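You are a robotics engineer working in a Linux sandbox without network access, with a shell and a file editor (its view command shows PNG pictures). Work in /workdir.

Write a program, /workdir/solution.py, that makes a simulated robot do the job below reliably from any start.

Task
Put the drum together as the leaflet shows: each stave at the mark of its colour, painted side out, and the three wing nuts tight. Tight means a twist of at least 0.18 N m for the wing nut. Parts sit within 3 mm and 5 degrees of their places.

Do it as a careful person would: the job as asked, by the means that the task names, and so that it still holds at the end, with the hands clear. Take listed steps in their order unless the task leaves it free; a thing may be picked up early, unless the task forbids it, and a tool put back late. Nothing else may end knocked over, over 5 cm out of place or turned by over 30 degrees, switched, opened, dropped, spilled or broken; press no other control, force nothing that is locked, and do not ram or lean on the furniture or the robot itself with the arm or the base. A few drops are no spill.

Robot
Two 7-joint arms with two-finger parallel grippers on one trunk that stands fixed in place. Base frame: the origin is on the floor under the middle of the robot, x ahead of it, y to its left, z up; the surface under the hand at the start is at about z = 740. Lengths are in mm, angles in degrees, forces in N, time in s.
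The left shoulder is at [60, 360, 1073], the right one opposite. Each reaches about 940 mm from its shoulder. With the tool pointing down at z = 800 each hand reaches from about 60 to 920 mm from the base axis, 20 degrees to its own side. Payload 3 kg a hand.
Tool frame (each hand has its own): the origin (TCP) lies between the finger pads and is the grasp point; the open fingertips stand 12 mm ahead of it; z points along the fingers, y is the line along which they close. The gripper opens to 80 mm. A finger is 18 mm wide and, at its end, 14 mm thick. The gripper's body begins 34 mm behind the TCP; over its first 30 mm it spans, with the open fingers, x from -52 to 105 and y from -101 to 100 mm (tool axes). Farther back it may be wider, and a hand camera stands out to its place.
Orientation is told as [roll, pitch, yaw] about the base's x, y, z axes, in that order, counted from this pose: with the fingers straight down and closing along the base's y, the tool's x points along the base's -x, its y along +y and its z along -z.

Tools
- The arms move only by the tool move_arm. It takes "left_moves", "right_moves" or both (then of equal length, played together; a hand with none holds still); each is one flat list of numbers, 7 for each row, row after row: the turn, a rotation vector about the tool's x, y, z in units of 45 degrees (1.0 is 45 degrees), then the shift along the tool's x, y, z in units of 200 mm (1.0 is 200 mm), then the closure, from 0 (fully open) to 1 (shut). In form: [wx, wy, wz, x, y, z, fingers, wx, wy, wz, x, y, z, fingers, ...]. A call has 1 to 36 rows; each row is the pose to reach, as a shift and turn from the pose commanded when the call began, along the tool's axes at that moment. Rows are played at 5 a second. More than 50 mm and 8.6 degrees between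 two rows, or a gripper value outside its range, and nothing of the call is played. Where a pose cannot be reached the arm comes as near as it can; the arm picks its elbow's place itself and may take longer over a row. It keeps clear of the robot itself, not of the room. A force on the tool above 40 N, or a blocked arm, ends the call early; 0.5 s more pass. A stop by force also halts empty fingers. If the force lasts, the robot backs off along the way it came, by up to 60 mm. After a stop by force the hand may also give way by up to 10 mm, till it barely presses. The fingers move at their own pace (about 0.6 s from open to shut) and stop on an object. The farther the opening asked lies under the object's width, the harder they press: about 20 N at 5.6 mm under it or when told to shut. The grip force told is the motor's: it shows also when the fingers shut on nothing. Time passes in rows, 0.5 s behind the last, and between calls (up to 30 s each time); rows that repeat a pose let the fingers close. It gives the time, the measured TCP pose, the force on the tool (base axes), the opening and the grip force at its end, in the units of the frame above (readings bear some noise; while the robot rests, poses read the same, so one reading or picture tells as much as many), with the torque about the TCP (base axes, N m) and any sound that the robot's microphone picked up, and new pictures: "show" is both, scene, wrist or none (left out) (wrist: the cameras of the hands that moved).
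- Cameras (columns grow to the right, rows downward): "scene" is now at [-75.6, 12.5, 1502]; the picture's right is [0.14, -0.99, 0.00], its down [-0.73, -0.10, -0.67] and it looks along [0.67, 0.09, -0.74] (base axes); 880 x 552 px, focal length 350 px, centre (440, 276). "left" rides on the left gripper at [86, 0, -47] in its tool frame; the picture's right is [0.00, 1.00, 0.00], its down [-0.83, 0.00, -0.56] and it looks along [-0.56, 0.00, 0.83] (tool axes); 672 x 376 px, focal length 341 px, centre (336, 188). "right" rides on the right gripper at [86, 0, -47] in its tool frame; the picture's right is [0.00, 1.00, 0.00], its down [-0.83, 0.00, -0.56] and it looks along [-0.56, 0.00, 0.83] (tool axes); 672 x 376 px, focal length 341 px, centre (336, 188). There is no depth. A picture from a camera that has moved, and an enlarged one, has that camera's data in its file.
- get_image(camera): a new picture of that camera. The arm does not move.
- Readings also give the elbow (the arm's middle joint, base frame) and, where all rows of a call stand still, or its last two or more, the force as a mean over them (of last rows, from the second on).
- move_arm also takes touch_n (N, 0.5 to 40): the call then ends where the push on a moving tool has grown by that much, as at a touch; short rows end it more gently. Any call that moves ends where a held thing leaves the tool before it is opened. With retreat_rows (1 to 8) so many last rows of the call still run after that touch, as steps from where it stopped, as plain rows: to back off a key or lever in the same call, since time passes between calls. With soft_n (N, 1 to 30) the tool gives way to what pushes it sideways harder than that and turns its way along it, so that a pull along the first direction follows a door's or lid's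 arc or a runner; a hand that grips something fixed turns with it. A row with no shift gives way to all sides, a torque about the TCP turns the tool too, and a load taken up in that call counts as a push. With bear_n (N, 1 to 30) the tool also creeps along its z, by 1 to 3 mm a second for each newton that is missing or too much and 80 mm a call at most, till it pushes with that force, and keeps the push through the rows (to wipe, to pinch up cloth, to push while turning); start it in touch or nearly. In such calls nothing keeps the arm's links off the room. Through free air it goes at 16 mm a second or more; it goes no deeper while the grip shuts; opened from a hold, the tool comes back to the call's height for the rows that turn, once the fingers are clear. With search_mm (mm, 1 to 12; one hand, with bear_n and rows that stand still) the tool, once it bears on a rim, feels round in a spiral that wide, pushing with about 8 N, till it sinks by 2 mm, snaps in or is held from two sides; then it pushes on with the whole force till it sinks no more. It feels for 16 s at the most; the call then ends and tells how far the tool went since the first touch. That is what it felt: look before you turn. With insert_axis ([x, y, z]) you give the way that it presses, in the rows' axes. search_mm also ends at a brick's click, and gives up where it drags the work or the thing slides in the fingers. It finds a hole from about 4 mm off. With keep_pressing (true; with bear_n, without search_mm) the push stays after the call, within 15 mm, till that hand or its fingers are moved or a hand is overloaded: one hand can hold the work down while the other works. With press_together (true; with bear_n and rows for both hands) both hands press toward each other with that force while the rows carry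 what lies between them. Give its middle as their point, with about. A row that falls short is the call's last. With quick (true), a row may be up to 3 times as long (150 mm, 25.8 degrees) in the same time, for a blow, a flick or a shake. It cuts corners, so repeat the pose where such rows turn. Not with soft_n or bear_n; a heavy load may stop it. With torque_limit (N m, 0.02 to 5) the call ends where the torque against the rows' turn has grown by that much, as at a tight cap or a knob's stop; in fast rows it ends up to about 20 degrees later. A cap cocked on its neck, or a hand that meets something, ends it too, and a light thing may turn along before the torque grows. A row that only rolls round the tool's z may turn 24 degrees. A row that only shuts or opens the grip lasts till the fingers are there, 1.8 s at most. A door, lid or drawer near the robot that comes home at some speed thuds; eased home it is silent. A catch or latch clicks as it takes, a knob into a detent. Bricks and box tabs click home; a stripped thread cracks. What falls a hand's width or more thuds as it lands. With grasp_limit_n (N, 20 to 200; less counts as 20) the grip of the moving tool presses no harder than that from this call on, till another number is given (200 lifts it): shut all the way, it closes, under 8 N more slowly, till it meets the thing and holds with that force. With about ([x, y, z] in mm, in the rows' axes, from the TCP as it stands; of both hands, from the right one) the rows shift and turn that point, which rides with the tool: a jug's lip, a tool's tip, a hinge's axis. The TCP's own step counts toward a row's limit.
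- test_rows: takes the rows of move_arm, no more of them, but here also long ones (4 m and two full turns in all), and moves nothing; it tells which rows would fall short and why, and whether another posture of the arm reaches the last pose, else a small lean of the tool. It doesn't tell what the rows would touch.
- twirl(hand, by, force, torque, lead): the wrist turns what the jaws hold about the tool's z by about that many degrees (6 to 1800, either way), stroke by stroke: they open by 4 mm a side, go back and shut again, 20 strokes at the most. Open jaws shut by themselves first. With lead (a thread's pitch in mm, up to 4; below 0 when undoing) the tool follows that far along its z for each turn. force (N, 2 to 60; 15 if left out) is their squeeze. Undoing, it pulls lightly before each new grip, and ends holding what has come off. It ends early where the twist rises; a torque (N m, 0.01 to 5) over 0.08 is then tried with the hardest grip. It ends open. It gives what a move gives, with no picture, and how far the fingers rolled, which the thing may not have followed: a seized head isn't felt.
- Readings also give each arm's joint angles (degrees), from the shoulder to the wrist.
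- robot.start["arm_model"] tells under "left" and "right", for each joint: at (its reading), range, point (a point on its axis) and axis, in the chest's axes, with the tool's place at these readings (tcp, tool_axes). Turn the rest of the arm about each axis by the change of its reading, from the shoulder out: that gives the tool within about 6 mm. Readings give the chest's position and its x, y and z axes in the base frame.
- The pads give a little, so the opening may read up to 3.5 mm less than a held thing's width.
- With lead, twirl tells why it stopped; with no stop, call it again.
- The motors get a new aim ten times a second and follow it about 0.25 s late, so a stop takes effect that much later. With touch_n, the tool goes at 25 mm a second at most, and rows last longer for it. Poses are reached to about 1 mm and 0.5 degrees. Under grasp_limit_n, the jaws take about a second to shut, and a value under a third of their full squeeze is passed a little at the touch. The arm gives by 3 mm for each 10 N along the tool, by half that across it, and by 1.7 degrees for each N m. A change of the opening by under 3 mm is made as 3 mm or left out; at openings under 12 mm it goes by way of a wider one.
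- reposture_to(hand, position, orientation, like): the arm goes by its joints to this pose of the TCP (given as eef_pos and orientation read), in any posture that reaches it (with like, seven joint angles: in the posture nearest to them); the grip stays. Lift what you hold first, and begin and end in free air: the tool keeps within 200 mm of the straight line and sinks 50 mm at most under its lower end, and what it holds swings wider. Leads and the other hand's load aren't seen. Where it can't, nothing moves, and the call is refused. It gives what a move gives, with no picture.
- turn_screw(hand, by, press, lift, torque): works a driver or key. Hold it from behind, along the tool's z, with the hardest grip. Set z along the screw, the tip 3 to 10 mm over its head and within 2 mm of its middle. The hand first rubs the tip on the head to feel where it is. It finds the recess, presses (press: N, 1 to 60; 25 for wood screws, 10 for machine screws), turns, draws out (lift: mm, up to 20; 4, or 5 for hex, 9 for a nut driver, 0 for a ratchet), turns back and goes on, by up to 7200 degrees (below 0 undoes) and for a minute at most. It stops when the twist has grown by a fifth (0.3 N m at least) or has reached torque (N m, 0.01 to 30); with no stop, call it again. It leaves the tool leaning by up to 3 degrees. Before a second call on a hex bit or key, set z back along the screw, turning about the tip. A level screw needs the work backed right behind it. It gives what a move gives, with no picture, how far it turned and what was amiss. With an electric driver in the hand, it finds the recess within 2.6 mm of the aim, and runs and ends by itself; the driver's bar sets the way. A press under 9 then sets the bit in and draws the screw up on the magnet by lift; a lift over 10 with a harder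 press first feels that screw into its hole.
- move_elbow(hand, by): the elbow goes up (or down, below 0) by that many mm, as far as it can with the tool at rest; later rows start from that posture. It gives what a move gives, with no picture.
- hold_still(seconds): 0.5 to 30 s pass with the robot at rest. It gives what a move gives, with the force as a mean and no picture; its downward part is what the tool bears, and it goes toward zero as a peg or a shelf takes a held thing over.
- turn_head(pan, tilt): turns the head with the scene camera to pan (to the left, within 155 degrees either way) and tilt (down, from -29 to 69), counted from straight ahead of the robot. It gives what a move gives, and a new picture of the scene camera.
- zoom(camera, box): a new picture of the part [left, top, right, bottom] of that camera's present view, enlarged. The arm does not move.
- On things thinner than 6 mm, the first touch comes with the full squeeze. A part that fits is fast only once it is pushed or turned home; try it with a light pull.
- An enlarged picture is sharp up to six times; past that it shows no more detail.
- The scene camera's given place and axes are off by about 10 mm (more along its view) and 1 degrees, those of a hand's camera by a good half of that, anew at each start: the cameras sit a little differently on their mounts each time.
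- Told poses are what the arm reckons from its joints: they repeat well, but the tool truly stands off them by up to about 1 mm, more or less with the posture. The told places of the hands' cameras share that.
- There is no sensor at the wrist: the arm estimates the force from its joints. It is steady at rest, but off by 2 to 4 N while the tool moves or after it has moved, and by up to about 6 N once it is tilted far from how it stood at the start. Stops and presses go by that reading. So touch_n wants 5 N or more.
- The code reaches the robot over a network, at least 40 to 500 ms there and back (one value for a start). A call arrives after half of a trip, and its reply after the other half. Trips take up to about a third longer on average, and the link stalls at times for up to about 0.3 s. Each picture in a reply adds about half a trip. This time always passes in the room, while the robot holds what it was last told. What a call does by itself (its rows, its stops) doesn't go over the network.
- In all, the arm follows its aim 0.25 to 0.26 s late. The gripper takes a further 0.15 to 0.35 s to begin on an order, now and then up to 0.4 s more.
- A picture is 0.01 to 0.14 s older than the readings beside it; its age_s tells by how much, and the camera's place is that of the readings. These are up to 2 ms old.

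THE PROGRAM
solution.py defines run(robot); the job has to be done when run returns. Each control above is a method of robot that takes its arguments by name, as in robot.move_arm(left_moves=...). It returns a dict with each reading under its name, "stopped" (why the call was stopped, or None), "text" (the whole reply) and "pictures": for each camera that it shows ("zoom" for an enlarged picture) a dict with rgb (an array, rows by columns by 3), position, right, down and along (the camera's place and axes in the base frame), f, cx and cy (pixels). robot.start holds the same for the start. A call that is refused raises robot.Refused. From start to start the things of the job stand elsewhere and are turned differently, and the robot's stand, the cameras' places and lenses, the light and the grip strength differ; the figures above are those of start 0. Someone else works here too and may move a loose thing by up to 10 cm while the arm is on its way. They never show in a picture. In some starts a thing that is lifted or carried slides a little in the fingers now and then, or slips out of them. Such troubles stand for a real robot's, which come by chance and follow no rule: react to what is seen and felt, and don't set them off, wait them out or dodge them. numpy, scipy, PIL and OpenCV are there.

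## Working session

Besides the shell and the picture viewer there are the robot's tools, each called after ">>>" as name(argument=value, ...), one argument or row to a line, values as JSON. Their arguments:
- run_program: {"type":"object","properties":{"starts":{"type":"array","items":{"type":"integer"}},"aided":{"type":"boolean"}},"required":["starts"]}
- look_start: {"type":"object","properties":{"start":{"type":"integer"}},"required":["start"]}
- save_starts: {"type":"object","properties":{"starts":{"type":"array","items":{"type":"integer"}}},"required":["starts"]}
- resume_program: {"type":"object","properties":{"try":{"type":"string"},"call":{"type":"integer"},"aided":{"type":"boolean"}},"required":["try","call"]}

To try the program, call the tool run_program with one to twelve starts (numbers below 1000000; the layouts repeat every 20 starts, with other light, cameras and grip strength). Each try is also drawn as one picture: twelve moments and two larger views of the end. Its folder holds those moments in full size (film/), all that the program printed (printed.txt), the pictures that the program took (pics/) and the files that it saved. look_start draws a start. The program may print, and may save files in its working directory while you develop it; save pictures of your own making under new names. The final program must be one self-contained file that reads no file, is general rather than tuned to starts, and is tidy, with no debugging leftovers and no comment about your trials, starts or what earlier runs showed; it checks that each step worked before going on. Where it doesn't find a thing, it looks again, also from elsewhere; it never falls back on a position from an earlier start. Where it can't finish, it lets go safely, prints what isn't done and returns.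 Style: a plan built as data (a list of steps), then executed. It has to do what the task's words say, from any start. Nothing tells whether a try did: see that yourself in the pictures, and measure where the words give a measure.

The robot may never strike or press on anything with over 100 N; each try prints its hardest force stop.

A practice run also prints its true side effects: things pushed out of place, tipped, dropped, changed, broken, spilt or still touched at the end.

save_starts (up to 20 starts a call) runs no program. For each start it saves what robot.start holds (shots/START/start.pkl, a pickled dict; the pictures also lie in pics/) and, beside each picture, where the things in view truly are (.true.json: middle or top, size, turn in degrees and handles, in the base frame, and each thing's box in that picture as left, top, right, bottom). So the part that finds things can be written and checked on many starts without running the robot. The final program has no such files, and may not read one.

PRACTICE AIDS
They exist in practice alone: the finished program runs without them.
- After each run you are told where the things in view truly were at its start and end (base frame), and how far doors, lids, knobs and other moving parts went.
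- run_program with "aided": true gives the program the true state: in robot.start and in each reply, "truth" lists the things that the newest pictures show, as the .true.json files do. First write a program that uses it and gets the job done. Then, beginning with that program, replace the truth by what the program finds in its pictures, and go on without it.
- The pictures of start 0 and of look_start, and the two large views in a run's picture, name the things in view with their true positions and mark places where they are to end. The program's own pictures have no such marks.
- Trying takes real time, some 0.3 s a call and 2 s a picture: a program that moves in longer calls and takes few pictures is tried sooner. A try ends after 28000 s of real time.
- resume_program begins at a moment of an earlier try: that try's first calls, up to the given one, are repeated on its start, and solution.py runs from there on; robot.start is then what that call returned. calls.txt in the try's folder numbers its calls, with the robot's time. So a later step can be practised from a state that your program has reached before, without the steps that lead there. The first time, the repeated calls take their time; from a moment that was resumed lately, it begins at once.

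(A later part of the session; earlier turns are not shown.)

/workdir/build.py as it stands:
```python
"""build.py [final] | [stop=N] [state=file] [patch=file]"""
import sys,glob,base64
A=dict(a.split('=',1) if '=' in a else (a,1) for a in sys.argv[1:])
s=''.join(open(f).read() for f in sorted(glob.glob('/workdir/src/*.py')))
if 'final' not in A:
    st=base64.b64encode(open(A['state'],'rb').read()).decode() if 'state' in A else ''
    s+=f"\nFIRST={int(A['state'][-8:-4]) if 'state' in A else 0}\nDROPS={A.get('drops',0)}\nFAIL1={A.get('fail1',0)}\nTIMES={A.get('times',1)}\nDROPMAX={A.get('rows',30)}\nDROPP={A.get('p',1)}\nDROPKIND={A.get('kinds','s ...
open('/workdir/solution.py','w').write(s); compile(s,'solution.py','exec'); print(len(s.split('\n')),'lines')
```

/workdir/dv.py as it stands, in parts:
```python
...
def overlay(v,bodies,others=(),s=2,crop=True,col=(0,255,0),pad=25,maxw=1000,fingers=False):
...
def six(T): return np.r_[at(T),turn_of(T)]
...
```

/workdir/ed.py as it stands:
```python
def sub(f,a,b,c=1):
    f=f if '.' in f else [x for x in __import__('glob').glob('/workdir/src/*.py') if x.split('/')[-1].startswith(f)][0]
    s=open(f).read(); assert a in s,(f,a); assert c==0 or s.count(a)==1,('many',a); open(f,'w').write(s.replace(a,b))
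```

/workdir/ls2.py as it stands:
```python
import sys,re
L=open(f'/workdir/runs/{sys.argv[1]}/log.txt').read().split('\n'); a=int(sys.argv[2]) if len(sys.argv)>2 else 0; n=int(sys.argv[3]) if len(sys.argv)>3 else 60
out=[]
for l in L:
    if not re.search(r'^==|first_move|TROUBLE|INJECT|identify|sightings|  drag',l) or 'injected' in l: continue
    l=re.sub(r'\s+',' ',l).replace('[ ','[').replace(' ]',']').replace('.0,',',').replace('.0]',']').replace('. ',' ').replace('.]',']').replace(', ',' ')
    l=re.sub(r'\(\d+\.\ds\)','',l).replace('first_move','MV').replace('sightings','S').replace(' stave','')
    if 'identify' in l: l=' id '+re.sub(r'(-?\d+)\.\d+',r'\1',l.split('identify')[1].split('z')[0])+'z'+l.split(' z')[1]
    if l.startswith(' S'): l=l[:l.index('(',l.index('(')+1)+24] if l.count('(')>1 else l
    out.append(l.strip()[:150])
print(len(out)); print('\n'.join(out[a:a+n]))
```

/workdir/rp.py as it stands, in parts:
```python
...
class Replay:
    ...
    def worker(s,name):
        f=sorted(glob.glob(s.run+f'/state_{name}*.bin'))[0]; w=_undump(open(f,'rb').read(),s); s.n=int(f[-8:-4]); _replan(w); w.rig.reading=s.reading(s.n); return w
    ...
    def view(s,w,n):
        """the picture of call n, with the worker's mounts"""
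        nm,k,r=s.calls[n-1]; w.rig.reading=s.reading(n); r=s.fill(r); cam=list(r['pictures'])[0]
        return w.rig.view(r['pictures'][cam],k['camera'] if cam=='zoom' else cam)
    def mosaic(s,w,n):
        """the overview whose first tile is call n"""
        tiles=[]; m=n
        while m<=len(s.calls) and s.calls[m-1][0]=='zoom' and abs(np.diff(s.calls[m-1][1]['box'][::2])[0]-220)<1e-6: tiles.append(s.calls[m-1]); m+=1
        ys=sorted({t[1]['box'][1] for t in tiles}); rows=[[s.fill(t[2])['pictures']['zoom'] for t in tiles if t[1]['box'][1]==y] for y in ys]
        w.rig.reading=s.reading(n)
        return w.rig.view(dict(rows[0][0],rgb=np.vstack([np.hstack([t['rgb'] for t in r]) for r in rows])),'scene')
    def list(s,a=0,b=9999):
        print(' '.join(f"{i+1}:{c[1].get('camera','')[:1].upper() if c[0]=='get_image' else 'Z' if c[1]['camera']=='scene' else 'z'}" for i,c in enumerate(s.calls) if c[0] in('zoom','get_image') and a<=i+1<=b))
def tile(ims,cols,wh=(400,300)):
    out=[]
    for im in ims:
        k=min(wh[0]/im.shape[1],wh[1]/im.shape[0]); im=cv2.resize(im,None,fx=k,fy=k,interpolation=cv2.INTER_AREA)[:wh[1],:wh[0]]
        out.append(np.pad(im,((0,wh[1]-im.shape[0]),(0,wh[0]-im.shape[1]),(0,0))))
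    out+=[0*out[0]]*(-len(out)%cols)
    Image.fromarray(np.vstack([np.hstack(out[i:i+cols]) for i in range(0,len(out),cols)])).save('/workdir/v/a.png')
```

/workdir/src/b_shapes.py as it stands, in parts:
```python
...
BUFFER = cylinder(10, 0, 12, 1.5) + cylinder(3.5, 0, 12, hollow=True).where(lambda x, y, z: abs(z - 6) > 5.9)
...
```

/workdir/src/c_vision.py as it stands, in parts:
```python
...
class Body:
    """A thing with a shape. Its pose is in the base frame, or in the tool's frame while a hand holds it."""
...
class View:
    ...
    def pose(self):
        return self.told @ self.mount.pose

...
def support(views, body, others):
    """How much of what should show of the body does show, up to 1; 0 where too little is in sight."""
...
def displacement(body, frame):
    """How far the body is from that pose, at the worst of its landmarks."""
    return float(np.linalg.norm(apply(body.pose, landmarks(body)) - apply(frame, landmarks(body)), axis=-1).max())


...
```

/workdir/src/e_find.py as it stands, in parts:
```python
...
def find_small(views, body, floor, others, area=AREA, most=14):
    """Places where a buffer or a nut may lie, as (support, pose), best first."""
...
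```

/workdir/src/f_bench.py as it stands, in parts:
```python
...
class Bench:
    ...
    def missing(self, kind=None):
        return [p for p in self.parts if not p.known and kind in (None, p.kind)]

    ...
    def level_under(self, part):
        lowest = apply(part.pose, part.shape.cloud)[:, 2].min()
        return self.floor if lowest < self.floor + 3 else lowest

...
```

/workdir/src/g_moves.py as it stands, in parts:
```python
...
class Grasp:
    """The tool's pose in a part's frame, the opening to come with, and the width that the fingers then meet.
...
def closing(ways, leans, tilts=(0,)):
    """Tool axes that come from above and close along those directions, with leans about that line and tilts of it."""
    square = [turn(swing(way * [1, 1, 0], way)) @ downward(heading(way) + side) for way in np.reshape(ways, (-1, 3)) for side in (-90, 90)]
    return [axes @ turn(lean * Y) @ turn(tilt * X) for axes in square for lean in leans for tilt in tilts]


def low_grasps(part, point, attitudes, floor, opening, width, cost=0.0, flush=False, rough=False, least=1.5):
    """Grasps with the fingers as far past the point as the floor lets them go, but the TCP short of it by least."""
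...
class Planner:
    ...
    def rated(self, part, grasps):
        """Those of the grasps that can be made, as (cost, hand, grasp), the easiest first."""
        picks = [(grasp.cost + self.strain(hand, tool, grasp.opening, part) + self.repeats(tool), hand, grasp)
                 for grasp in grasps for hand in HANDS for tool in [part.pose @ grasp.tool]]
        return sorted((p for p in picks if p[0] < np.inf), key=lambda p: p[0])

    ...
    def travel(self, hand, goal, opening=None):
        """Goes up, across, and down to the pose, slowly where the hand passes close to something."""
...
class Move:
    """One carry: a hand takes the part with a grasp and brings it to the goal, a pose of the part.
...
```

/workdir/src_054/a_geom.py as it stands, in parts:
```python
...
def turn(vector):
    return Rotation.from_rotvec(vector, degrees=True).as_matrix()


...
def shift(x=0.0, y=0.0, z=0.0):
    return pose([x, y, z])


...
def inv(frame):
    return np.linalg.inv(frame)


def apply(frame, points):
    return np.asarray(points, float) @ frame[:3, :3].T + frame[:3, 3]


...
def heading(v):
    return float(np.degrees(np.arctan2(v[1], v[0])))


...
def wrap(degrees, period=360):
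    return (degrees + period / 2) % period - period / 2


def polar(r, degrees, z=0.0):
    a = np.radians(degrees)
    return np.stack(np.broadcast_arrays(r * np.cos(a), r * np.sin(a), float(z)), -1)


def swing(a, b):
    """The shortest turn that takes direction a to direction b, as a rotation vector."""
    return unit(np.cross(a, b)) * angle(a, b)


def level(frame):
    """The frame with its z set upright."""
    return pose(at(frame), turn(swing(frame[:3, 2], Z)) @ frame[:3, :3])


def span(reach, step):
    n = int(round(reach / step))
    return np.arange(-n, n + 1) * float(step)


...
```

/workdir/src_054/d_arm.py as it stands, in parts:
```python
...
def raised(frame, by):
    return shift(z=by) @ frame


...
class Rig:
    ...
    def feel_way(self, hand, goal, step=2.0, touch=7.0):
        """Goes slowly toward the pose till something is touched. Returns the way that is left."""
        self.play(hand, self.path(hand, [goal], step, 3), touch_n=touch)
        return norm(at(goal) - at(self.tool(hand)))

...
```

```bash
cd /workdir && grep -E "PRESS|NUT|TROUB|Error" runs/060_start148/log.txt | cut -c1-160
```

```text
PRESS lean 9 face rises along -0.99 height [0.68 0.25 0.93]
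NUT 0.67 [ 544.99 -213.65  748.35] z [ 0.55 -0.84 -0.01] y [0.8  0.52 0.32]
NUT 0.67 [ 544.83 -213.64  748.32] z [ 0.55 -0.84 -0.01] y [0.79 0.52 0.31]
NUT 0.67 [ 544.84 -213.65  748.35] z [ 0.55 -0.84 -0.01] y [0.79 0.52 0.31]
PRESS lean 9 face rises along -0.99 height [ 0.32 -0.05 -3.97]
NUT 0.69 [ 547.48 -211.51  748.29] z [ 0.53 -0.85 -0.01] y [ 0.8   0.5  -0.32]
PRESS lean 20 face rises along -0.94 height [ 0.4  -0.49  0.94]
NUT 0.68 [ 548.86 -210.98  748.39] z [ 0.54 -0.84 -0.01] y [ 0.79  0.52 -0.32]
NUT 0.68 [ 548.92 -211.03  748.42] z [ 0.54 -0.84 -0.01] y [ 0.79  0.52 -0.32]
NUT 0.68 [ 548.93 -210.97  748.38] z [ 0.54 -0.84 -0.01] y [ 0.79  0.52 -0.32]
PRESS lean 9 face rises along -0.99 height [-0.38  0.52 -5.47]
NUT 0.7 [ 548.22 -210.96  748.37] z [ 0.54 -0.84 -0.01] y [ 0.8   0.51 -0.32]
PRESS lean 43 face rises along -0.74 height [-0.01 -0.26  0.68]
NUT 0.7 [ 544.66 -214.99  747.12] z [ 0.52 -0.85  0.07] y [0.85 0.53 0.02]
NUT 0.71 [ 544.38 -215.06  746.78] z [ 0.53 -0.84  0.06] y [0.84 0.54 0.1 ]
NUT 0.71 [ 544.58 -214.92  746.6 ] z [ 0.52 -0.85  0.06] y [0.85 0.53 0.06]
PRESS lean 9 face rises along -0.98 height [ 0.28  0.35 -3.27]
NUT 0.7 [ 547.68 -211.24  748.31] z [ 0.52 -0.85 -0.01] y [ 0.81  0.5  -0.32]
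PRESS lean 9 face rises along -0.99 height [-0.19 -0.11  0.83]
NUT 0.69 [ 543.94 -213.56  748.21] z [ 0.53 -0.85 -0.  ] y [0.8  0.51 0.31]
NUT 0.69 [ 543.94 -213.45  748.14] z [ 0.53 -0.84 -0.  ] y [0.8  0.51 0.31]
NUT 0.68 [ 543.94 -213.42  748.13] z [ 0.53 -0.84 -0.  ] y [0.8  0.51 0.31]
PRESS lean 9 face rises along -0.99 height [ 0.23 -0.04 -3.67]
NUT 0.71 [ 547.52 -211.    748.5 ] z [ 0.51 -0.86 -0.01] y [ 0.81  0.49 -0.32]
PRESS lean 29 face rises along -0.88 height [-0.26  0.3   0.73]
NUT 0.65 [ 548.83 -210.75  748.4 ] z [ 0.52 -0.85  0.01] y [ 0.81  0.49 -0.33]
NUT 0.65 [ 548.82 -210.77  748.37] z [ 0.52 -0.85  0.01] y [ 0.81  0.49 -0.33]
NUT 0.66 [ 548.84 -210.75  748.34] z [ 0.52 -0.85  0.01] y [ 0.81  0.49 -0.33]
PRESS lean 9 face rises along -0.99 height [ 0.45  0.24 -5.17]
NUT 0.69 [ 549.24 -210.    748.43] z [ 0.52 -0.85 -0.01] y [ 0.81  0.5  -0.32]
```

```bash
cd /workdir && cat > e7.py <<'E'
from ed import sub
sub('g_','''            return [(0, axes @ turn(wrap(heading(axes[2]), 180) * Z)), (1, axes)]
        out = [(8, turn(swing(axes[:, 2], axes[:, 2] * [1, 1, 0])) @ axes)]
''','''            return [(0, axes)]
        out = [(8, turn(swing(axes[:, 2], lying_axis(part, axes))) @ axes)]
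''')
sub('g_','''A small part is set upright if it
        can be, and else laid with its wings level.
''','''A small part is set upright if it can be.
''')
sub('g_','''        """How the part comes to rest when it is let go in that pose. A nut on its side may well tip onto its wings."""''','''        """How the part comes to rest when it is let go in that pose."""''')
sub('g_','''        lying = polar(1, heading(axes[:, 2]), -0.49 * (part.kind == "nut"))
        axes = turn(swing(axes[:, 2], Z * np.sign(axes[2, 2]) if upright else lying)) @ axes
''','''        axes = turn(swing(axes[:, 2], Z * np.sign(axes[2, 2]) if upright else lying_axis(part, axes))) @ axes
''')
sub('g_','''def nut_grasps(nut, floor):''','''def lying_axis(part, axes):
    """Where the axis of a part with about those axes points once it lies firmly. A nut does so on the tips of both wings."""
    return polar(1, heading(axes[:, 2]), -0.55 * (part.kind == "nut"))


def askew(part):
    """Whether it is a nut that lies with one wing raised. Pinched by their tips, it would spring out of the fingers."""
    return part.kind == "nut" and abs(part.pose[2, 2]) < 0.7 and abs(part.pose[2, 1]) > 0.15


def nut_grasps(nut, floor):''')
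sub('g_','''    out = low_grasps(nut, 5.5 * Z, closing(polar(1, wings + 90), leans), floor, 46, 11, 0, True, True)
    if abs(nut.pose[2, 1]) < 0.15:''','''    out = low_grasps(nut, 7.5 * Z, closing(polar(1, wings + 90), leans), floor, 44, 15, 0.3, True, True)
    if not askew(nut):''')
sub('g_','''floor, 50, 35, 0.5, True, True)''','''floor, 50, 35, 0, True, True)''')
sub('g_','''    askew = turn(np.outer([-32, -17, 17, 32], Z)) @ across''','''    aslant = turn(np.outer([-32, -17, 17, 32], Z)) @ across''')
sub('g_','''closing(askew, leans[:3])''','''closing(aslant, leans[:3])''')
sub('g_','''squarely or askew;''','''squarely or aslant;''')
sub('g_','''WALL_GRASPS = {''','''def presses_on_wings(nut, floor):
    """The fingertips on the wings of a lying nut, with room for its barrel between them, as low as the wings go."""
    spot = apply(nut.pose, 22 * Z) * [1, 1, 0] + (floor + 4) * Z
    return [Grasp(inv(nut.pose) @ raised(pose(spot, axes), 9 * abs(axes[2, 0])) @ shift(z=-12), 22, 0)
            for axes in closing(polar(1, heading(nut.pose[:, 2]) + 90), span(42, 14))]


WALL_GRASPS = {''')
sub('g_','''        before = part.pose
        for move in itertools.islice(''','''        if askew(part):
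            for cost, hand, press in self.planner.rated(part, presses_on_wings(part, self.bench.level_under(part)))[:1]:
                return Move(cost, part, hand, press, part.pose, False)
        before = part.pose
        for move in itertools.islice(''')
sub('h_','''        """Draws the part over the table with the fingertips."""''','''        """Presses the fingertips on the part, and draws it over the table if its goal lies elsewhere."""''')
sub('h_','''        self.planner.travel(hand, raised(tool, 25), 0)
        if rig.feel_way(hand, raised(tool, -6), 2, 6) < 14:''','''        self.planner.travel(hand, raised(tool, 25), move.grasp.opening)
        if rig.feel_way(hand, raised(tool, -6), 2, 6) < 14 and displacement(move.part, move.goal) > 1:''')
sub('e_','''((90, 0), (116, 0),''','''((90, 0), (118, 0),''')
E
python e7.py; python build.py state=runs/058_start148/state_16_0619.bin stop=18
```

```text
2788 lines
```

>>> resume_program(
  try="runs/058_start148",
  call=619,
)

```text
start 148: the program ran to its end; ended at 1610 s after 162 calls; force stops 0; side effects: none; picture: runs/061_start148/film.png
truly, at the start (base frame, mm): drum base middle [644.0, 5.0, 840.0], turned -90.0 degrees; red stave middle [693.0, 340.0, 814.0], turned -97.0 degrees; white stave middle [729.0, 257.0, 814.0], turned -97.0 degrees; blue stave middle [764.0, 173.0, 814.0], turned -97.0 degrees; red stave middle [719.0, 179.0, 814.0], turned -97.0 degrees; white stave middle [784.0, 328.0, 814.0], turned -97.0 degrees; blue stave middle [683.0, 263.0, 814.0], turned -97.0 degrees; red stave middle [774.0, 251.0, 814.0], turned -97.0 degrees; white stave middle [673.0, 185.0, 814.0], turned -97.0 degrees; blue stave middle [739.0, 334.0, 814.0], turned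 -97.0 degrees; bearing ring middle [535.0, -199.0, 750.0], turned -85.0 degrees; drum head middle [725.0, -200.0, 751.0], turned -90.0 degrees; tension hoop middle [544.0, 266.0, 748.0], turned -60.0 degrees; buffer middle [537.0, -321.0, 746.0], turned -121.0 degrees; buffer middle [483.0, -360.0, 746.0], turned -167.0 degrees; buffer middle [696.0, -384.0, 746.0], turned 42.0 degrees
truly, at the end (base frame, mm): drum base middle [642.0, 5.0, 840.0], turned -89.0 degrees; white stave middle [579.0, -36.0, 820.0], turned -50.0 degrees; blue stave middle [618.0, -58.0, 820.0], turned -9.0 degrees; red stave middle [662.0, -50.0, 820.0], turned 31.0 degrees; white stave middle [690.0, -16.0, 820.0], turned 71.0 degrees; blue stave middle [579.0, 46.0, 820.0], turned -129.0 degrees; red stave middle [564.0, 4.0, 820.0], turned -90.0 degrees; white stave middle [617.0, 69.0, 820.0], turned -169.0 degrees; bearing ring middle [630.0, 4.0, 889.0], turned -132.0 degrees; drum head middle [630.0, 5.0, 905.0], turned -75.0 degrees; tension hoop middle [641.0, 6.0, 911.0], turned -89.0 degrees; buffer middle [579.0, 91.0, 925.0], turned -35.0 degrees; buffer middle [727.0, 6.0, 925.0], turned 160.0 degrees; buffer middle [580.0, -81.0, 925.0], turned 15.0 degrees; wing nut middle [578.0, 91.0, 948.0], turned -145.0 degrees; wing nut middle [727.0, 6.0, 948.0], turned -159.0 degrees
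```

```bash
cd /workdir && python ls2.py 061_start148 0 45 | cut -c1-140
```

```text
34
== step 16 nut call 619 t 1229.5
MV nut [755 -238 749 78 74 -97] 0.07 right grasp [-6 -2 22 117 19 -117] ('stage' [755 -238 749 78 74 -97])
drag [754.69 -237.5 748.95 77.99 74.48 -97.5]
== survey call 623 t 1246.7
S nut 3 area [631 5] [(0.66 [551 -221 749])]
S nut 3 area [631 5] []
S nut 3 area [729 257] []
S nut 3 area [751 -246] [(0.52 [551 -221 749]) (0.5 [749 -244 748]) (0.
id  nut [751 -236 748 89 42 -71] z [-0.36 -0.93 -0.01] y [0.89 -0.34 0.31]
MV nut [546 -214 749 56 72 -28] 0.08 right grasp [-7 2 22 -116 20 117] ('stage' [546 -214 749 56 72 -28])
drag [545.76 -213.64 748.55 55.8 71.96 -27.92]
== survey call 646 t 1305.3
S nut 3 area [631 5] [(0.52 [554 -218 749])]
id  nut [548 -210 748 30 89 -58] z [0.55 -0.83 0.01] y [0.79 0.52 -0.32]
MV nut [549 -211 749 31 90 -58] 0.41 right grasp [-6 -2 22 14 -89 15] ('stage' [549 -211 749 31 90 -58])
drag [548.57 -210.96 748.66 30.8 89.8 -58.29]
== survey call 661 t 1341.9
S nut 3 area [631 5] [(0.53 [555 -220 748])]
id  nut [550 -213 752 56 106 -33] z [0.51 -0.73 -0.46] y [0.83 0.56 0.02]
MV nut [752 -236 748 90 43 -71] 0.95 right grasp [-10 3 28 -85 14 140] ('stage' [752 -236 748 90 43 -71])
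drag [751.87 -236.03 748.37 89.61 42.73 -71.11]
== survey call 679 t 1384.4
S nut 3 area [631 5] []
S nut 3 area [631 5] []
S nut 3 area [729 257] []
S nut 3 area [749 -244] [(0.44 [748 -246 749]) (0.44 [748 -246 749])]
id  nut [751 -238 752 107 73 -65] z [-0.33 -0.83 -0.46] y [0.93 -0.37 -0.01]
MV nut [550 -214 752 57 106 -33] 4.33 right grasp [-10 0 13 -125 1 129] ('stage' [457 -216 744 17 31 -53])
MV nut [460 -220 740 -0 0 -54] 0.57 left grasp [-0 -0 19 0 -0 0] seat
MV nut [457 -214 739 0 -0 -53] 0.69 right grasp [0 -0 19 -0 -0 -180] seat
== step 17 nut call 739 t 1518.6
MV nut [751 -238 753 108 74 -66] 4.32 right grasp [-9 -0 12 125 1 -129] ('stage' [458 -215 744 20 30 -65])
MV nut [460 -220 740 0 0 -67] 1.5 left grasp [-0 0 19 -0 -0 0] seat
== step 18 running down of the nuts call 781 t 1609.2
```

```bash
cd /workdir && grep -B4 "^  drag" runs/061_start148/log.txt | grep -E "touch_n': 6|drag" | sed 's/  */ /g' | cut -c1-130
```

```text
 # 622 r 17 {'touch_n': 6} t 1245.0 [747.1, -257.4, 762.6] [0.0, -0.1, 68.5] F [-0.9, -1.7, 1.5] M [0.19, -0.02, 0.08] w 22.0 0.9 
 drag [ 754.69 -237.5 748.95 77.99 74.48 -97.5 ] (0.1s)
 # 645 r 16 {'touch_n': 6} t 1303.5 [558.5, -231.8, 762.6] [0.3, -0.1, 124.6] F [-1.2, -0.9, 0.0] M [0.14, -0.12, 0.09] w 21.8 0.0
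 drag [ 545.76 -213.64 748.55 55.8 71.96 -27.92] (0.0s)
 # 660 r 16 {'touch_n': 6} t 1340.1 [561.5, -229.7, 761.5] [0.2, 0.0, -56.5] F [-0.2, -1.1, 0.2] M [0.17, 0.09, -0.11] w 21.8 0.0 
 drag [ 548.57 -210.96 748.66 30.8 89.8 -58.29] (0.1s)
 # 678 r 15 {'touch_n': 6} t 1382.7 [742.6, -262.2, 755.8] [-0.2, -27.9, 69.1] F [-1.1, -1.5, 0.6] M [0.16, -0.1, 0.07] w 21.8 0.1
 drag [ 751.87 -236.03 748.37 89.61 42.73 -71.11] (0.1s)
```

```bash
cd /workdir && python - <<'E'
from ed import sub
sub('g_','apply(nut.pose, 22 * Z) * [1, 1, 0]','apply(nut.pose, 27.5 * Z) * [1, 1, 0]')
E
python build.py state=runs/058_start148/state_16_0619.bin stop=17; python ls2.py 058_start153 0 300 | tail -42 | cut -c1-150
```

```text
2788 lines
S buffer 3 area [652 321] []
S buffer 3 area [740 -280] [(0.54 [505 -183 747]) (0.3 [615 -460 750]) (0.
S buffer 3 area [502 62] []
S buffer 3 area [652 321] []
S buffer 3 area [740 20] [(0.55 [506 -183 746]) (0.22 [845 -215 750])]
S buffer 3 area [502 62] []
S buffer 3 area [652 321] []
S buffer 3 area [480 320] [(0.29 [524 531 750]) (0.29 [524 531 750]) (0.
S buffer 3 area [502 62] []
S buffer 3 area [652 321] []
S buffer 3 area [740 320] [(0.36 [513 533 749]) (0.21 [518 524 746]) (0.
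S buffer 3 area [502 62] []
S buffer 3 area [652 321] []
== step 13 buffer call 877 t 2055.7
!! TROUBLE the buffer is not to be found
== survey call 877 t 2055.7
S buffer 3 area [502 62] [(0.22 [344 169 751]) (0.16 [344 203 751])]
S buffer 3 area [502 62] []
S buffer 3 area [652 321] []
S buffer 3 area [475 -154] [(0.32 [510 -202 743]) (0.21 [350 -180 750]) (0
S buffer 3 area [502 62] []
S buffer 3 area [652 321] []
S buffer 3 area [480 -280] [(0.52 [505 -182 747]) (0.26 [346 -262 749]) (0
S buffer 3 area [502 62] []
S buffer 3 area [652 321] []
S buffer 3 area [480 20] [(0.64 [506 -183 746]) (0.37 [509 -203 751]) (0
S buffer 3 area [502 62] []
S buffer 3 area [652 321] []
S buffer 3 area [740 -280] [(0.52 [505 -183 747]) (0.28 [504 -202 746]) (0
S buffer 3 area [502 62] []
S buffer 3 area [652 321] []
S buffer 3 area [740 20] [(0.36 [510 -203 750])]
S buffer 3 area [502 62] []
S buffer 3 area [652 321] []
S buffer 3 area [480 320] [(0.25 [525 531 750]) (0.23 [525 531 751]) (0.
S buffer 3 area [502 62] []
S buffer 3 area [652 321] []
S buffer 3 area [740 320] [(0.33 [513 533 749]) (0.23 [522 524 750])]
S buffer 3 area [502 62] []
S buffer 3 area [652 321] []
== step 13 buffer call 930 t 2199.6
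!! TROUBLE the buffer is not to be found
```

>>> resume_program(
  try="runs/058_start148",
  call=619,
)

```text
start 148: the program ran to its end; ended at 1419 s after 81 calls; force stops 0; side effects: none; picture: runs/062_start148/film.png
truly, at the start (base frame, mm): drum base middle [644.0, 5.0, 840.0], turned -90.0 degrees; red stave middle [693.0, 340.0, 814.0], turned -97.0 degrees; white stave middle [729.0, 257.0, 814.0], turned -97.0 degrees; blue stave middle [764.0, 173.0, 814.0], turned -97.0 degrees; red stave middle [719.0, 179.0, 814.0], turned -97.0 degrees; white stave middle [784.0, 328.0, 814.0], turned -97.0 degrees; blue stave middle [683.0, 263.0, 814.0], turned -97.0 degrees; red stave middle [774.0, 251.0, 814.0], turned -97.0 degrees; white stave middle [673.0, 185.0, 814.0], turned -97.0 degrees; blue stave middle [739.0, 334.0, 814.0], turned -97.0 degrees; bearing ring middle [535.0, -199.0, 750.0], turned -85.0 degrees; drum head middle [725.0, -200.0, 751.0], turned -90.0 degrees; tension hoop middle [544.0, 266.0, 748.0], turned -60.0 degrees; buffer middle [537.0, -321.0, 746.0], turned -121.0 degrees; buffer middle [483.0, -360.0, 746.0], turned -167.0 degrees; buffer middle [696.0, -384.0, 746.0], turned 42.0 degrees
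truly, at the end (base frame, mm): drum base middle [644.0, 5.0, 840.0], turned -90.0 degrees; white stave middle [580.0, -36.0, 820.0], turned -51.0 degrees; blue stave middle [619.0, -58.0, 820.0], turned -10.0 degrees; blue stave middle [582.0, 47.0, 820.0], turned -130.0 degrees; red stave middle [566.0, 5.0, 820.0], turned -91.0 degrees; white stave middle [619.0, 69.0, 820.0], turned -169.0 degrees; bearing ring middle [632.0, 4.0, 889.0], turned -133.0 degrees; drum head middle [632.0, 5.0, 905.0], turned -75.0 degrees; tension hoop middle [643.0, 5.0, 911.0], turned -90.0 degrees; buffer middle [581.0, 91.0, 925.0], turned -36.0 degrees; buffer middle [580.0, -81.0, 925.0], turned 14.0 degrees; wing nut middle [581.0, 91.0, 948.0], turned -116.0 degrees; wing nut middle [749.0, -250.0, 747.0], turned -20.0 degrees; stave board middle [730.0, 257.0, 750.0], turned -97.0 degrees; leaflet middle [934.0, -11.0, 873.0], turned -89.0 degrees; lunch spoon middle [737.0, 437.0, 746.0], turned 90.0 degrees
```

```bash
cd /workdir && python ls2.py 062_start148 0 45 | cut -c1-140
```

```text
18
== step 16 nut call 619 t 1229.5
MV nut [755 -238 749 78 74 -97] 0.06 right grasp [-6 -2 27 117 19 -117] ('stage' [755 -238 749 78 74 -97])
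drag [754.69 -237.5 748.95 77.99 74.48 -97.5]
== survey call 623 t 1247.0
S nut 3 area [631 5] [(0.66 [551 -221 749])]
S nut 3 area [631 5] []
S nut 3 area [729 257] []
S nut 3 area [751 -246] [(0.52 [551 -221 749]) (0.46 [749 -247 749]) (0
id  nut [751 -239 753 106 75 -65] z [-0.31 -0.83 -0.46] y [0.94 -0.34 -0.01]
MV nut [546 -214 749 56 72 -28] 0.08 right grasp [-7 2 28 -116 20 117] ('stage' [546 -214 749 56 72 -28])
drag [545.76 -213.64 748.55 55.8 71.96 -27.92]
== survey call 646 t 1306.2
S nut 3 area [631 5] [(0.54 [554 -222 748])]
id  nut [549 -215 752 57 106 -35] z [0.48 -0.74 -0.46] y [0.84 0.55 -0]
MV nut [549 -216 752 57 106 -35] 4.33 right grasp [-10 -0 12 125 0 -129] ('stage' [457 -216 744 17 31 -55])
MV nut [460 -220 740 -0 0 -57] 0.56 left grasp [0 0 19 0 -0 -0] seat
MV nut [456 -214 739 -0 -0 -58] 0.56 left grasp [-0 -0 19 0 0 0] seat
== step 17 nut call 700 t 1417.7
```

```bash
cd /workdir && python ls2.py 058_start153 0 300 | grep -v "\[\]$" | grep -n "" | sed -n '/step 12/,$p' | head -50 | cut -c1-150; grep -n "spot buffer" runs/058_start153/log.txt | sed 's/  */ /g' | cut -c1-120 | head -30
```

```text
40:== step 12 buffer call 335 t 632.0
41:MV buffer [506 -306 740 -0 -0 30] 0.63 right grasp [0 -0 14 0 0 -0] seat
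42:INJECT [504.9 -184.7 927.3]
43:== survey call 344 t 660.7
44:S buffer 3 area [502 62] [(0.29 [438 106 751]) (0.2 [344 168 751]) (0.1
45:S buffer 3 area [505 -185] [(0.7 [391 -300 747]) (0.7 [446 -311 746]) (0.
46:S buffer 4 area [505 -186] [(0.47 [506 -185 746])]
47:S buffer 3 area [480 -280] [(0.73 [391 -300 746]) (0.7 [445 -311 746]) (0.
48:S buffer 4 area [505 -186] [(0.46 [506 -185 746])]
49:S buffer 3 area [480 20] [(0.68 [506 -186 745]) (0.2 [339 81 749]) (0.18
50:S buffer 4 area [506 -186] [(0.5 [506 -185 746])]
51:S buffer 3 area [740 -280] [(0.71 [505 -186 747]) (0.29 [612 -460 749]) (0
52:S buffer 4 area [505 -186] [(0.51 [506 -185 746])]
53:S buffer 3 area [740 20] [(0.53 [506 -186 746])]
54:S buffer 3 area [480 320] [(0.27 [524 531 750]) (0.27 [524 531 750]) (0.
55:S buffer 3 area [740 320] [(0.35 [513 532 750]) (0.24 [518 527 749])]
56:== step 12 buffer call 430 t 868.5
57:MV buffer [446 -312 740 -0 -0 12] 0.65 right grasp [0 -0 14 0 0 -12] seat
58:INJECT [506.8 -206.8 797.9]
59:== survey call 441 t 901.2
60:S buffer 3 area [502 62] [(0.31 [438 106 750]) (0.21 [344 164 750]) (0.
61:S buffer 3 area [506 -207] [(0.7 [391 -300 746]) (0.53 [505 -183 746]) (0
62:S buffer 3 area [480 -280] [(0.71 [391 -300 747]) (0.51 [505 -183 747]) (0
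63:S buffer 3 area [480 20] [(0.64 [506 -183 746]) (0.36 [511 -187 750]) (0
64:S buffer 4 area [506 -183] [(0.43 [506 -182 746]) (0.19 [510 -201 745])]
65:S buffer 3 area [740 -280] [(0.53 [505 -183 747]) (0.28 [612 -460 749]) (0
66:S buffer 3 area [740 20] [(0.43 [509 -202 751])]
67:S buffer 3 area [480 320] [(0.33 [327 535 748]) (0.25 [524 532 750]) (0.
68:S buffer 3 area [740 320] [(0.32 [512 532 749]) (0.23 [522 521 750]) (0.
69:== step 12 buffer call 497 t 1054.8
70:MV buffer [391 -300 740 -1 0 36] 0.73 left grasp [-0 -0 14 1 1 -156] seat
71:INJECT [475 -154.1 850.1]
72:== survey call 506 t 1080.2
73:S buffer 3 area [502 62] [(0.68 [476 -154 746]) (0.31 [432 95 749]) (0.1
74:id  buffer [476 -154 739 -1 -0 -175] z [0.01 0.01 1] y [0.08 -1 0.01]
75:S buffer 3 area [475 -154] [(0.71 [476 -154 747]) (0.54 [505 -183 747]) (0
76:S buffer 3 area [480 -280] [(0.73 [476 -154 747]) (0.53 [505 -183 746]) (0
77:S buffer 3 area [480 20] [(0.77 [476 -154 746]) (0.63 [506 -183 746]) (0
78:S buffer 3 area [740 -280] [(0.52 [505 -183 747]) (0.3 [612 -460 749]) (0.
79:S buffer 3 area [740 20] [(0.54 [506 -183 746])]
80:S buffer 3 area [480 320] [(0.25 [524 532 750]) (0.25 [524 530 751]) (0.
81:S buffer 3 area [740 320] [(0.36 [513 532 749]) (0.21 [517 523 746])]
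82:== step 12 buffer call 553 t 1217.3
83:MV buffer [476 -154 740 -1 -1 -175] 0.68 right grasp [0 0 14 -1 -0 -125] seat
84:!! TROUBLE the buffer is not where it was
85:== survey call 559 t 1237.8
86:S buffer 3 area [502 62] [(0.7 [509 -71 747]) (0.2 [344 169 750]) (0.1
87:id  buffer [509 -71 740 -0 -0 147] z [-0 -0 1] y [-0.54 -0.84 -0]
88:S buffer 3 area [475 -154] [(0.67 [509 -71 747]) (0.53 [505 -183 747]) (0
89:S buffer 3 area [480 -280] [(0.7 [509 -71 747]) (0.51 [505 -183 746]) (0
356: spot buffer 0.89 at [ 505.76 -305.02 739.3 ] moved [ 0.26 1.09 -0.28] [ 0.21 -0. 0. ] (0.1s)
371: spot buffer 0.87 at [ 391.51 -300.12 739.57] moved [ 0.12 -0.02 -0.04] [ 0.04 -0.05 -0. ] (0.0s)
372: spot buffer 0.86 at [ 446.07 -311.67 739.51] moved [ 0.11 -0.01 -0.04] [-0.05 0.01 -0. ] (0.1s)
386: spot buffer 0.87 at [ 391.51 -300.12 739.57] moved [ 0.12 -0.02 -0.04] [ 0.04 -0.05 -0. ] (0.2s)
387: spot buffer 0.86 at [ 446.07 -311.67 739.51] moved [ 0.11 -0.01 -0.04] [-0.05 0.01 -0. ] (0.1s)
403: spot buffer 0.87 at [ 391.51 -300.12 739.57] moved [ 0.12 -0.02 -0.04] [ 0.04 -0.05 -0. ] (0.2s)
404: spot buffer 0.86 at [ 446.07 -311.67 739.51] moved [ 0.11 -0.01 -0.04] [-0.05 0.01 -0. ] (0.0s)
421: spot buffer 0.87 at [ 391.51 -300.12 739.57] moved [ 0.12 -0.02 -0.04] [ 0.04 -0.05 -0. ] (0.2s)
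422: spot buffer 0.86 at [ 446.07 -311.67 739.51] moved [ 0.11 -0.01 -0.04] [-0.05 0.01 -0. ] (0.0s)
440: spot buffer 0.87 at [ 391.51 -300.12 739.57] moved [ 0.12 -0.02 -0.04] [ 0.04 -0.05 -0. ] (0.2s)
441: spot buffer 0.86 at [ 446.07 -311.67 739.51] moved [ 0.11 -0.01 -0.04] [-0.05 0.01 -0. ] (0.0s)
458: spot buffer 0.87 at [ 391.51 -300.12 739.57] moved [ 0.12 -0.02 -0.04] [ 0.04 -0.05 -0. ] (0.2s)
459: spot buffer 0.86 at [ 446.07 -311.67 739.51] moved [ 0.11 -0.01 -0.04] [-0.05 0.01 -0. ] (0.0s)
470: spot buffer 0.87 at [ 391.51 -300.12 739.57] moved [ 0.12 -0.02 -0.04] [ 0.04 -0.05 -0. ] (0.2s)
471: spot buffer 0.86 at [ 446.07 -311.67 739.51] moved [ 0.11 -0.01 -0.04] [-0.05 0.01 -0. ] (0.0s)
482: spot buffer 0.87 at [ 391.51 -300.12 739.57] moved [ 0.12 -0.02 -0.04] [ 0.04 -0.05 -0. ] (0.2s)
483: spot buffer 0.86 at [ 446.07 -311.67 739.51] moved [ 0.11 -0.01 -0.04] [-0.05 0.01 -0. ] (0.1s)
502: spot buffer 0.88 at [ 446.4 -310.82 739.41] moved [ 0.44 0.84 -0.15] [ 0.17 -0.15 0. ] (0.1s)
516: spot buffer 0.87 at [ 391.48 -300.11 739.57] moved [ 0.1 -0.01 -0.04] [ 0.02 -0.03 0. ] (0.0s)
530: spot buffer 0.87 at [ 391.48 -300.11 739.57] moved [ 0.1 -0.01 -0.04] [ 0.02 -0.03 0. ] (0.2s)
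541: spot buffer 0.87 at [ 391.48 -300.11 739.57] moved [ 0.1 -0.01 -0.04] [ 0.02 -0.03 0. ] (0.2s)
553: spot buffer 0.87 at [ 391.48 -300.11 739.57] moved [ 0.1 -0.01 -0.04] [ 0.02 -0.03 0. ] (0.2s)
571: spot buffer 0.87 at [ 391.48 -300.11 739.57] moved [ 0.1 -0.01 -0.04] [ 0.02 -0.03 0. ] (0.2s)
583: spot buffer 0.87 at [ 391.48 -300.11 739.57] moved [ 0.1 -0.01 -0.04] [ 0.02 -0.03 0. ] (0.2s)
594: spot buffer 0.87 at [ 391.48 -300.11 739.57] moved [ 0.1 -0.01 -0.04] [ 0.02 -0.03 0. ] (0.2s)
605: spot buffer 0.87 at [ 391.48 -300.11 739.57] moved [ 0.1 -0.01 -0.04] [ 0.02 -0.03 0. ] (0.2s)
622: spot buffer 0.83 at [ 389.29 -300.86 739.36] moved [-2.1 -0.76 -0.25] [0.11 0.11 0. ] (0.1s)
649: spot buffer 0.84 at [ 476.85 -154.53 739.83] moved [ 0.52 -0.39 -0.04] [ 0.03 -0.1 0. ] (0.2s)
660: spot buffer 0.84 at [ 476.85 -154.53 739.83] moved [ 0.52 -0.39 -0.04] [ 0.03 -0.1 0. ] (0.2s)
672: spot buffer 0.84 at [ 476.85 -154.53 739.83] moved [ 0.52 -0.39 -0.04] [ 0.03 -0.1 0. ] (0.2s)
```

```bash
cd /workdir && cat > t73.py <<'E'
from rp import *
R=Replay('058_start153'); R.list(344,430)
w=R.worker('99_0344')
E
python t73.py; cat dv.py | head -40
```

```text
346:Z 347:Z 348:Z 349:Z 351:L 353:L 359:R 361:R 364:R 365:z 367:R 368:z 370:R 371:z 373:R 375:R 378:R 379:z 381:R 382:z 384:R 385:z 388:L 390:L 396:R 397:z 399:R 400:z 402:R 403:z 405:R 407:R 410:R 411:z 413:R 414:z 416:R 417:z 420:L 422:L 424:L 426:L 428:L 430:L
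import json, glob, time, pickle, sys, os
from PIL import Image
for _f in sorted(glob.glob('/workdir/src/*.py')): exec(compile(open(_f).read(),_f,'exec'))
import dev
from dev import load, save, mosaic_of
np.set_printoptions(precision=2,suppress=True,linewidth=170)
def overlay(v,bodies,others=(),s=2,crop=True,col=(0,255,0),pad=25,maxw=1000,fingers=False):
    pts=[]
    for b in list(bodies)+(v.fingers if fingers else []):
        e=v.showing(b,list(others)+list(bodies)); pts.append(v.project(apply(v.carrier(b)@b.pose,e[:,0])))
    pts=np.concatenate(pts); lo=np.zeros(2,int); hi=v.size
    if crop and len(pts): lo=np.maximum(pts.min(0)-pad,0).astype(int); hi=np.minimum(pts.max(0)+pad,v.size).astype(int)
    s=maxw/max(hi[0]-lo[0],(hi[1]-lo[1])*1.2)
    im=cv2.resize(v.rgb[lo[1]:hi[1],lo[0]:hi[0]],None,fx=s,fy=s,interpolation=cv2.INTER_CUBIC)
    im=(255*(im/255.)**.75).astype(np.uint8)
    for u in pts: cv2.circle(im,tuple(np.round(((u-lo)*s-.5)*16).astype(int).tolist()),18,col,-1,cv2.LINE_AA,4)
    return im
def mount(e):
    m=Mount(); m.pose=pose(e[:3],turn(e[3:6])); return m
def six(T): return np.r_[at(T),turn_of(T)]
NOM=pose([86,0,-47.2],np.column_stack([[0,1,0],[-.8274,0,-.5616],[-.5616,0,.8274]]))
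def hview(f,m,w=None):
    c=load(f); v=View(c,m); h='left' if 'left' in f else 'right'
    return View(c,m,{h:v.told@inv(NOM)},{h:w} if w is not None else None)
def tune(make,P,data,refit=None,reaches=(2,1.5,1,.7,.7,.7)):
    """data: list of (view, body, others); make(**P)->shape"""
    keys=list(P)
    for reach in reaches:
        sh=make(**P)
        for v,b,o in data: b.shape=sh
        if refit: refit()
        D=[]
        for k in keys:
            s2=make(**{**P,k:P[k]+1e-4}); D.append((s2.edges[:,0]-sh.edges[:,0])/1e-4)
        D=np.stack(D,1); idx={tuple(e[:2].ravel().round(6)):i for i,e in enumerate(sh.edges)}
        A=[];B=[];W=[]
        for v,b,o in data:
            e=v.showing(b,o)
            if not len(e): continue
            ii=[idx[tuple(x[:2].ravel().round(6))] for x in e]
```

```bash
cd /workdir && cat > t73.py <<'E'
from rp import *
R=Replay('058_start153')
w=R.worker('99_0344'); b=w.bench; part=b.missing('buffer')[0]
vs=[R.view(w,c) for c in (365,368,371)]; ov=R.mosaic(w,346)
f=find_small(vs+[ov],part,b.floor,b.bodies,np.array([[470,-220],[540,-150]]))
print([(round(q,2),six(x)) for q,x in f])
p=Body('buffer',BUFFER,f[0][1]); print([round(support([v],p,b.bodies),2) for v in vs+[ov]])
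tile([overlay(v,[p],pad=40,maxw=500) for v in vs+[ov]],2,(500,420))
E
python t73.py
```

```text
[(0.42, array([ 505.31, -184.44,  739.93,   -1.74,    3.96,  -87.98]))]
[0.17, 0.72, 0.68, 0.33]
```

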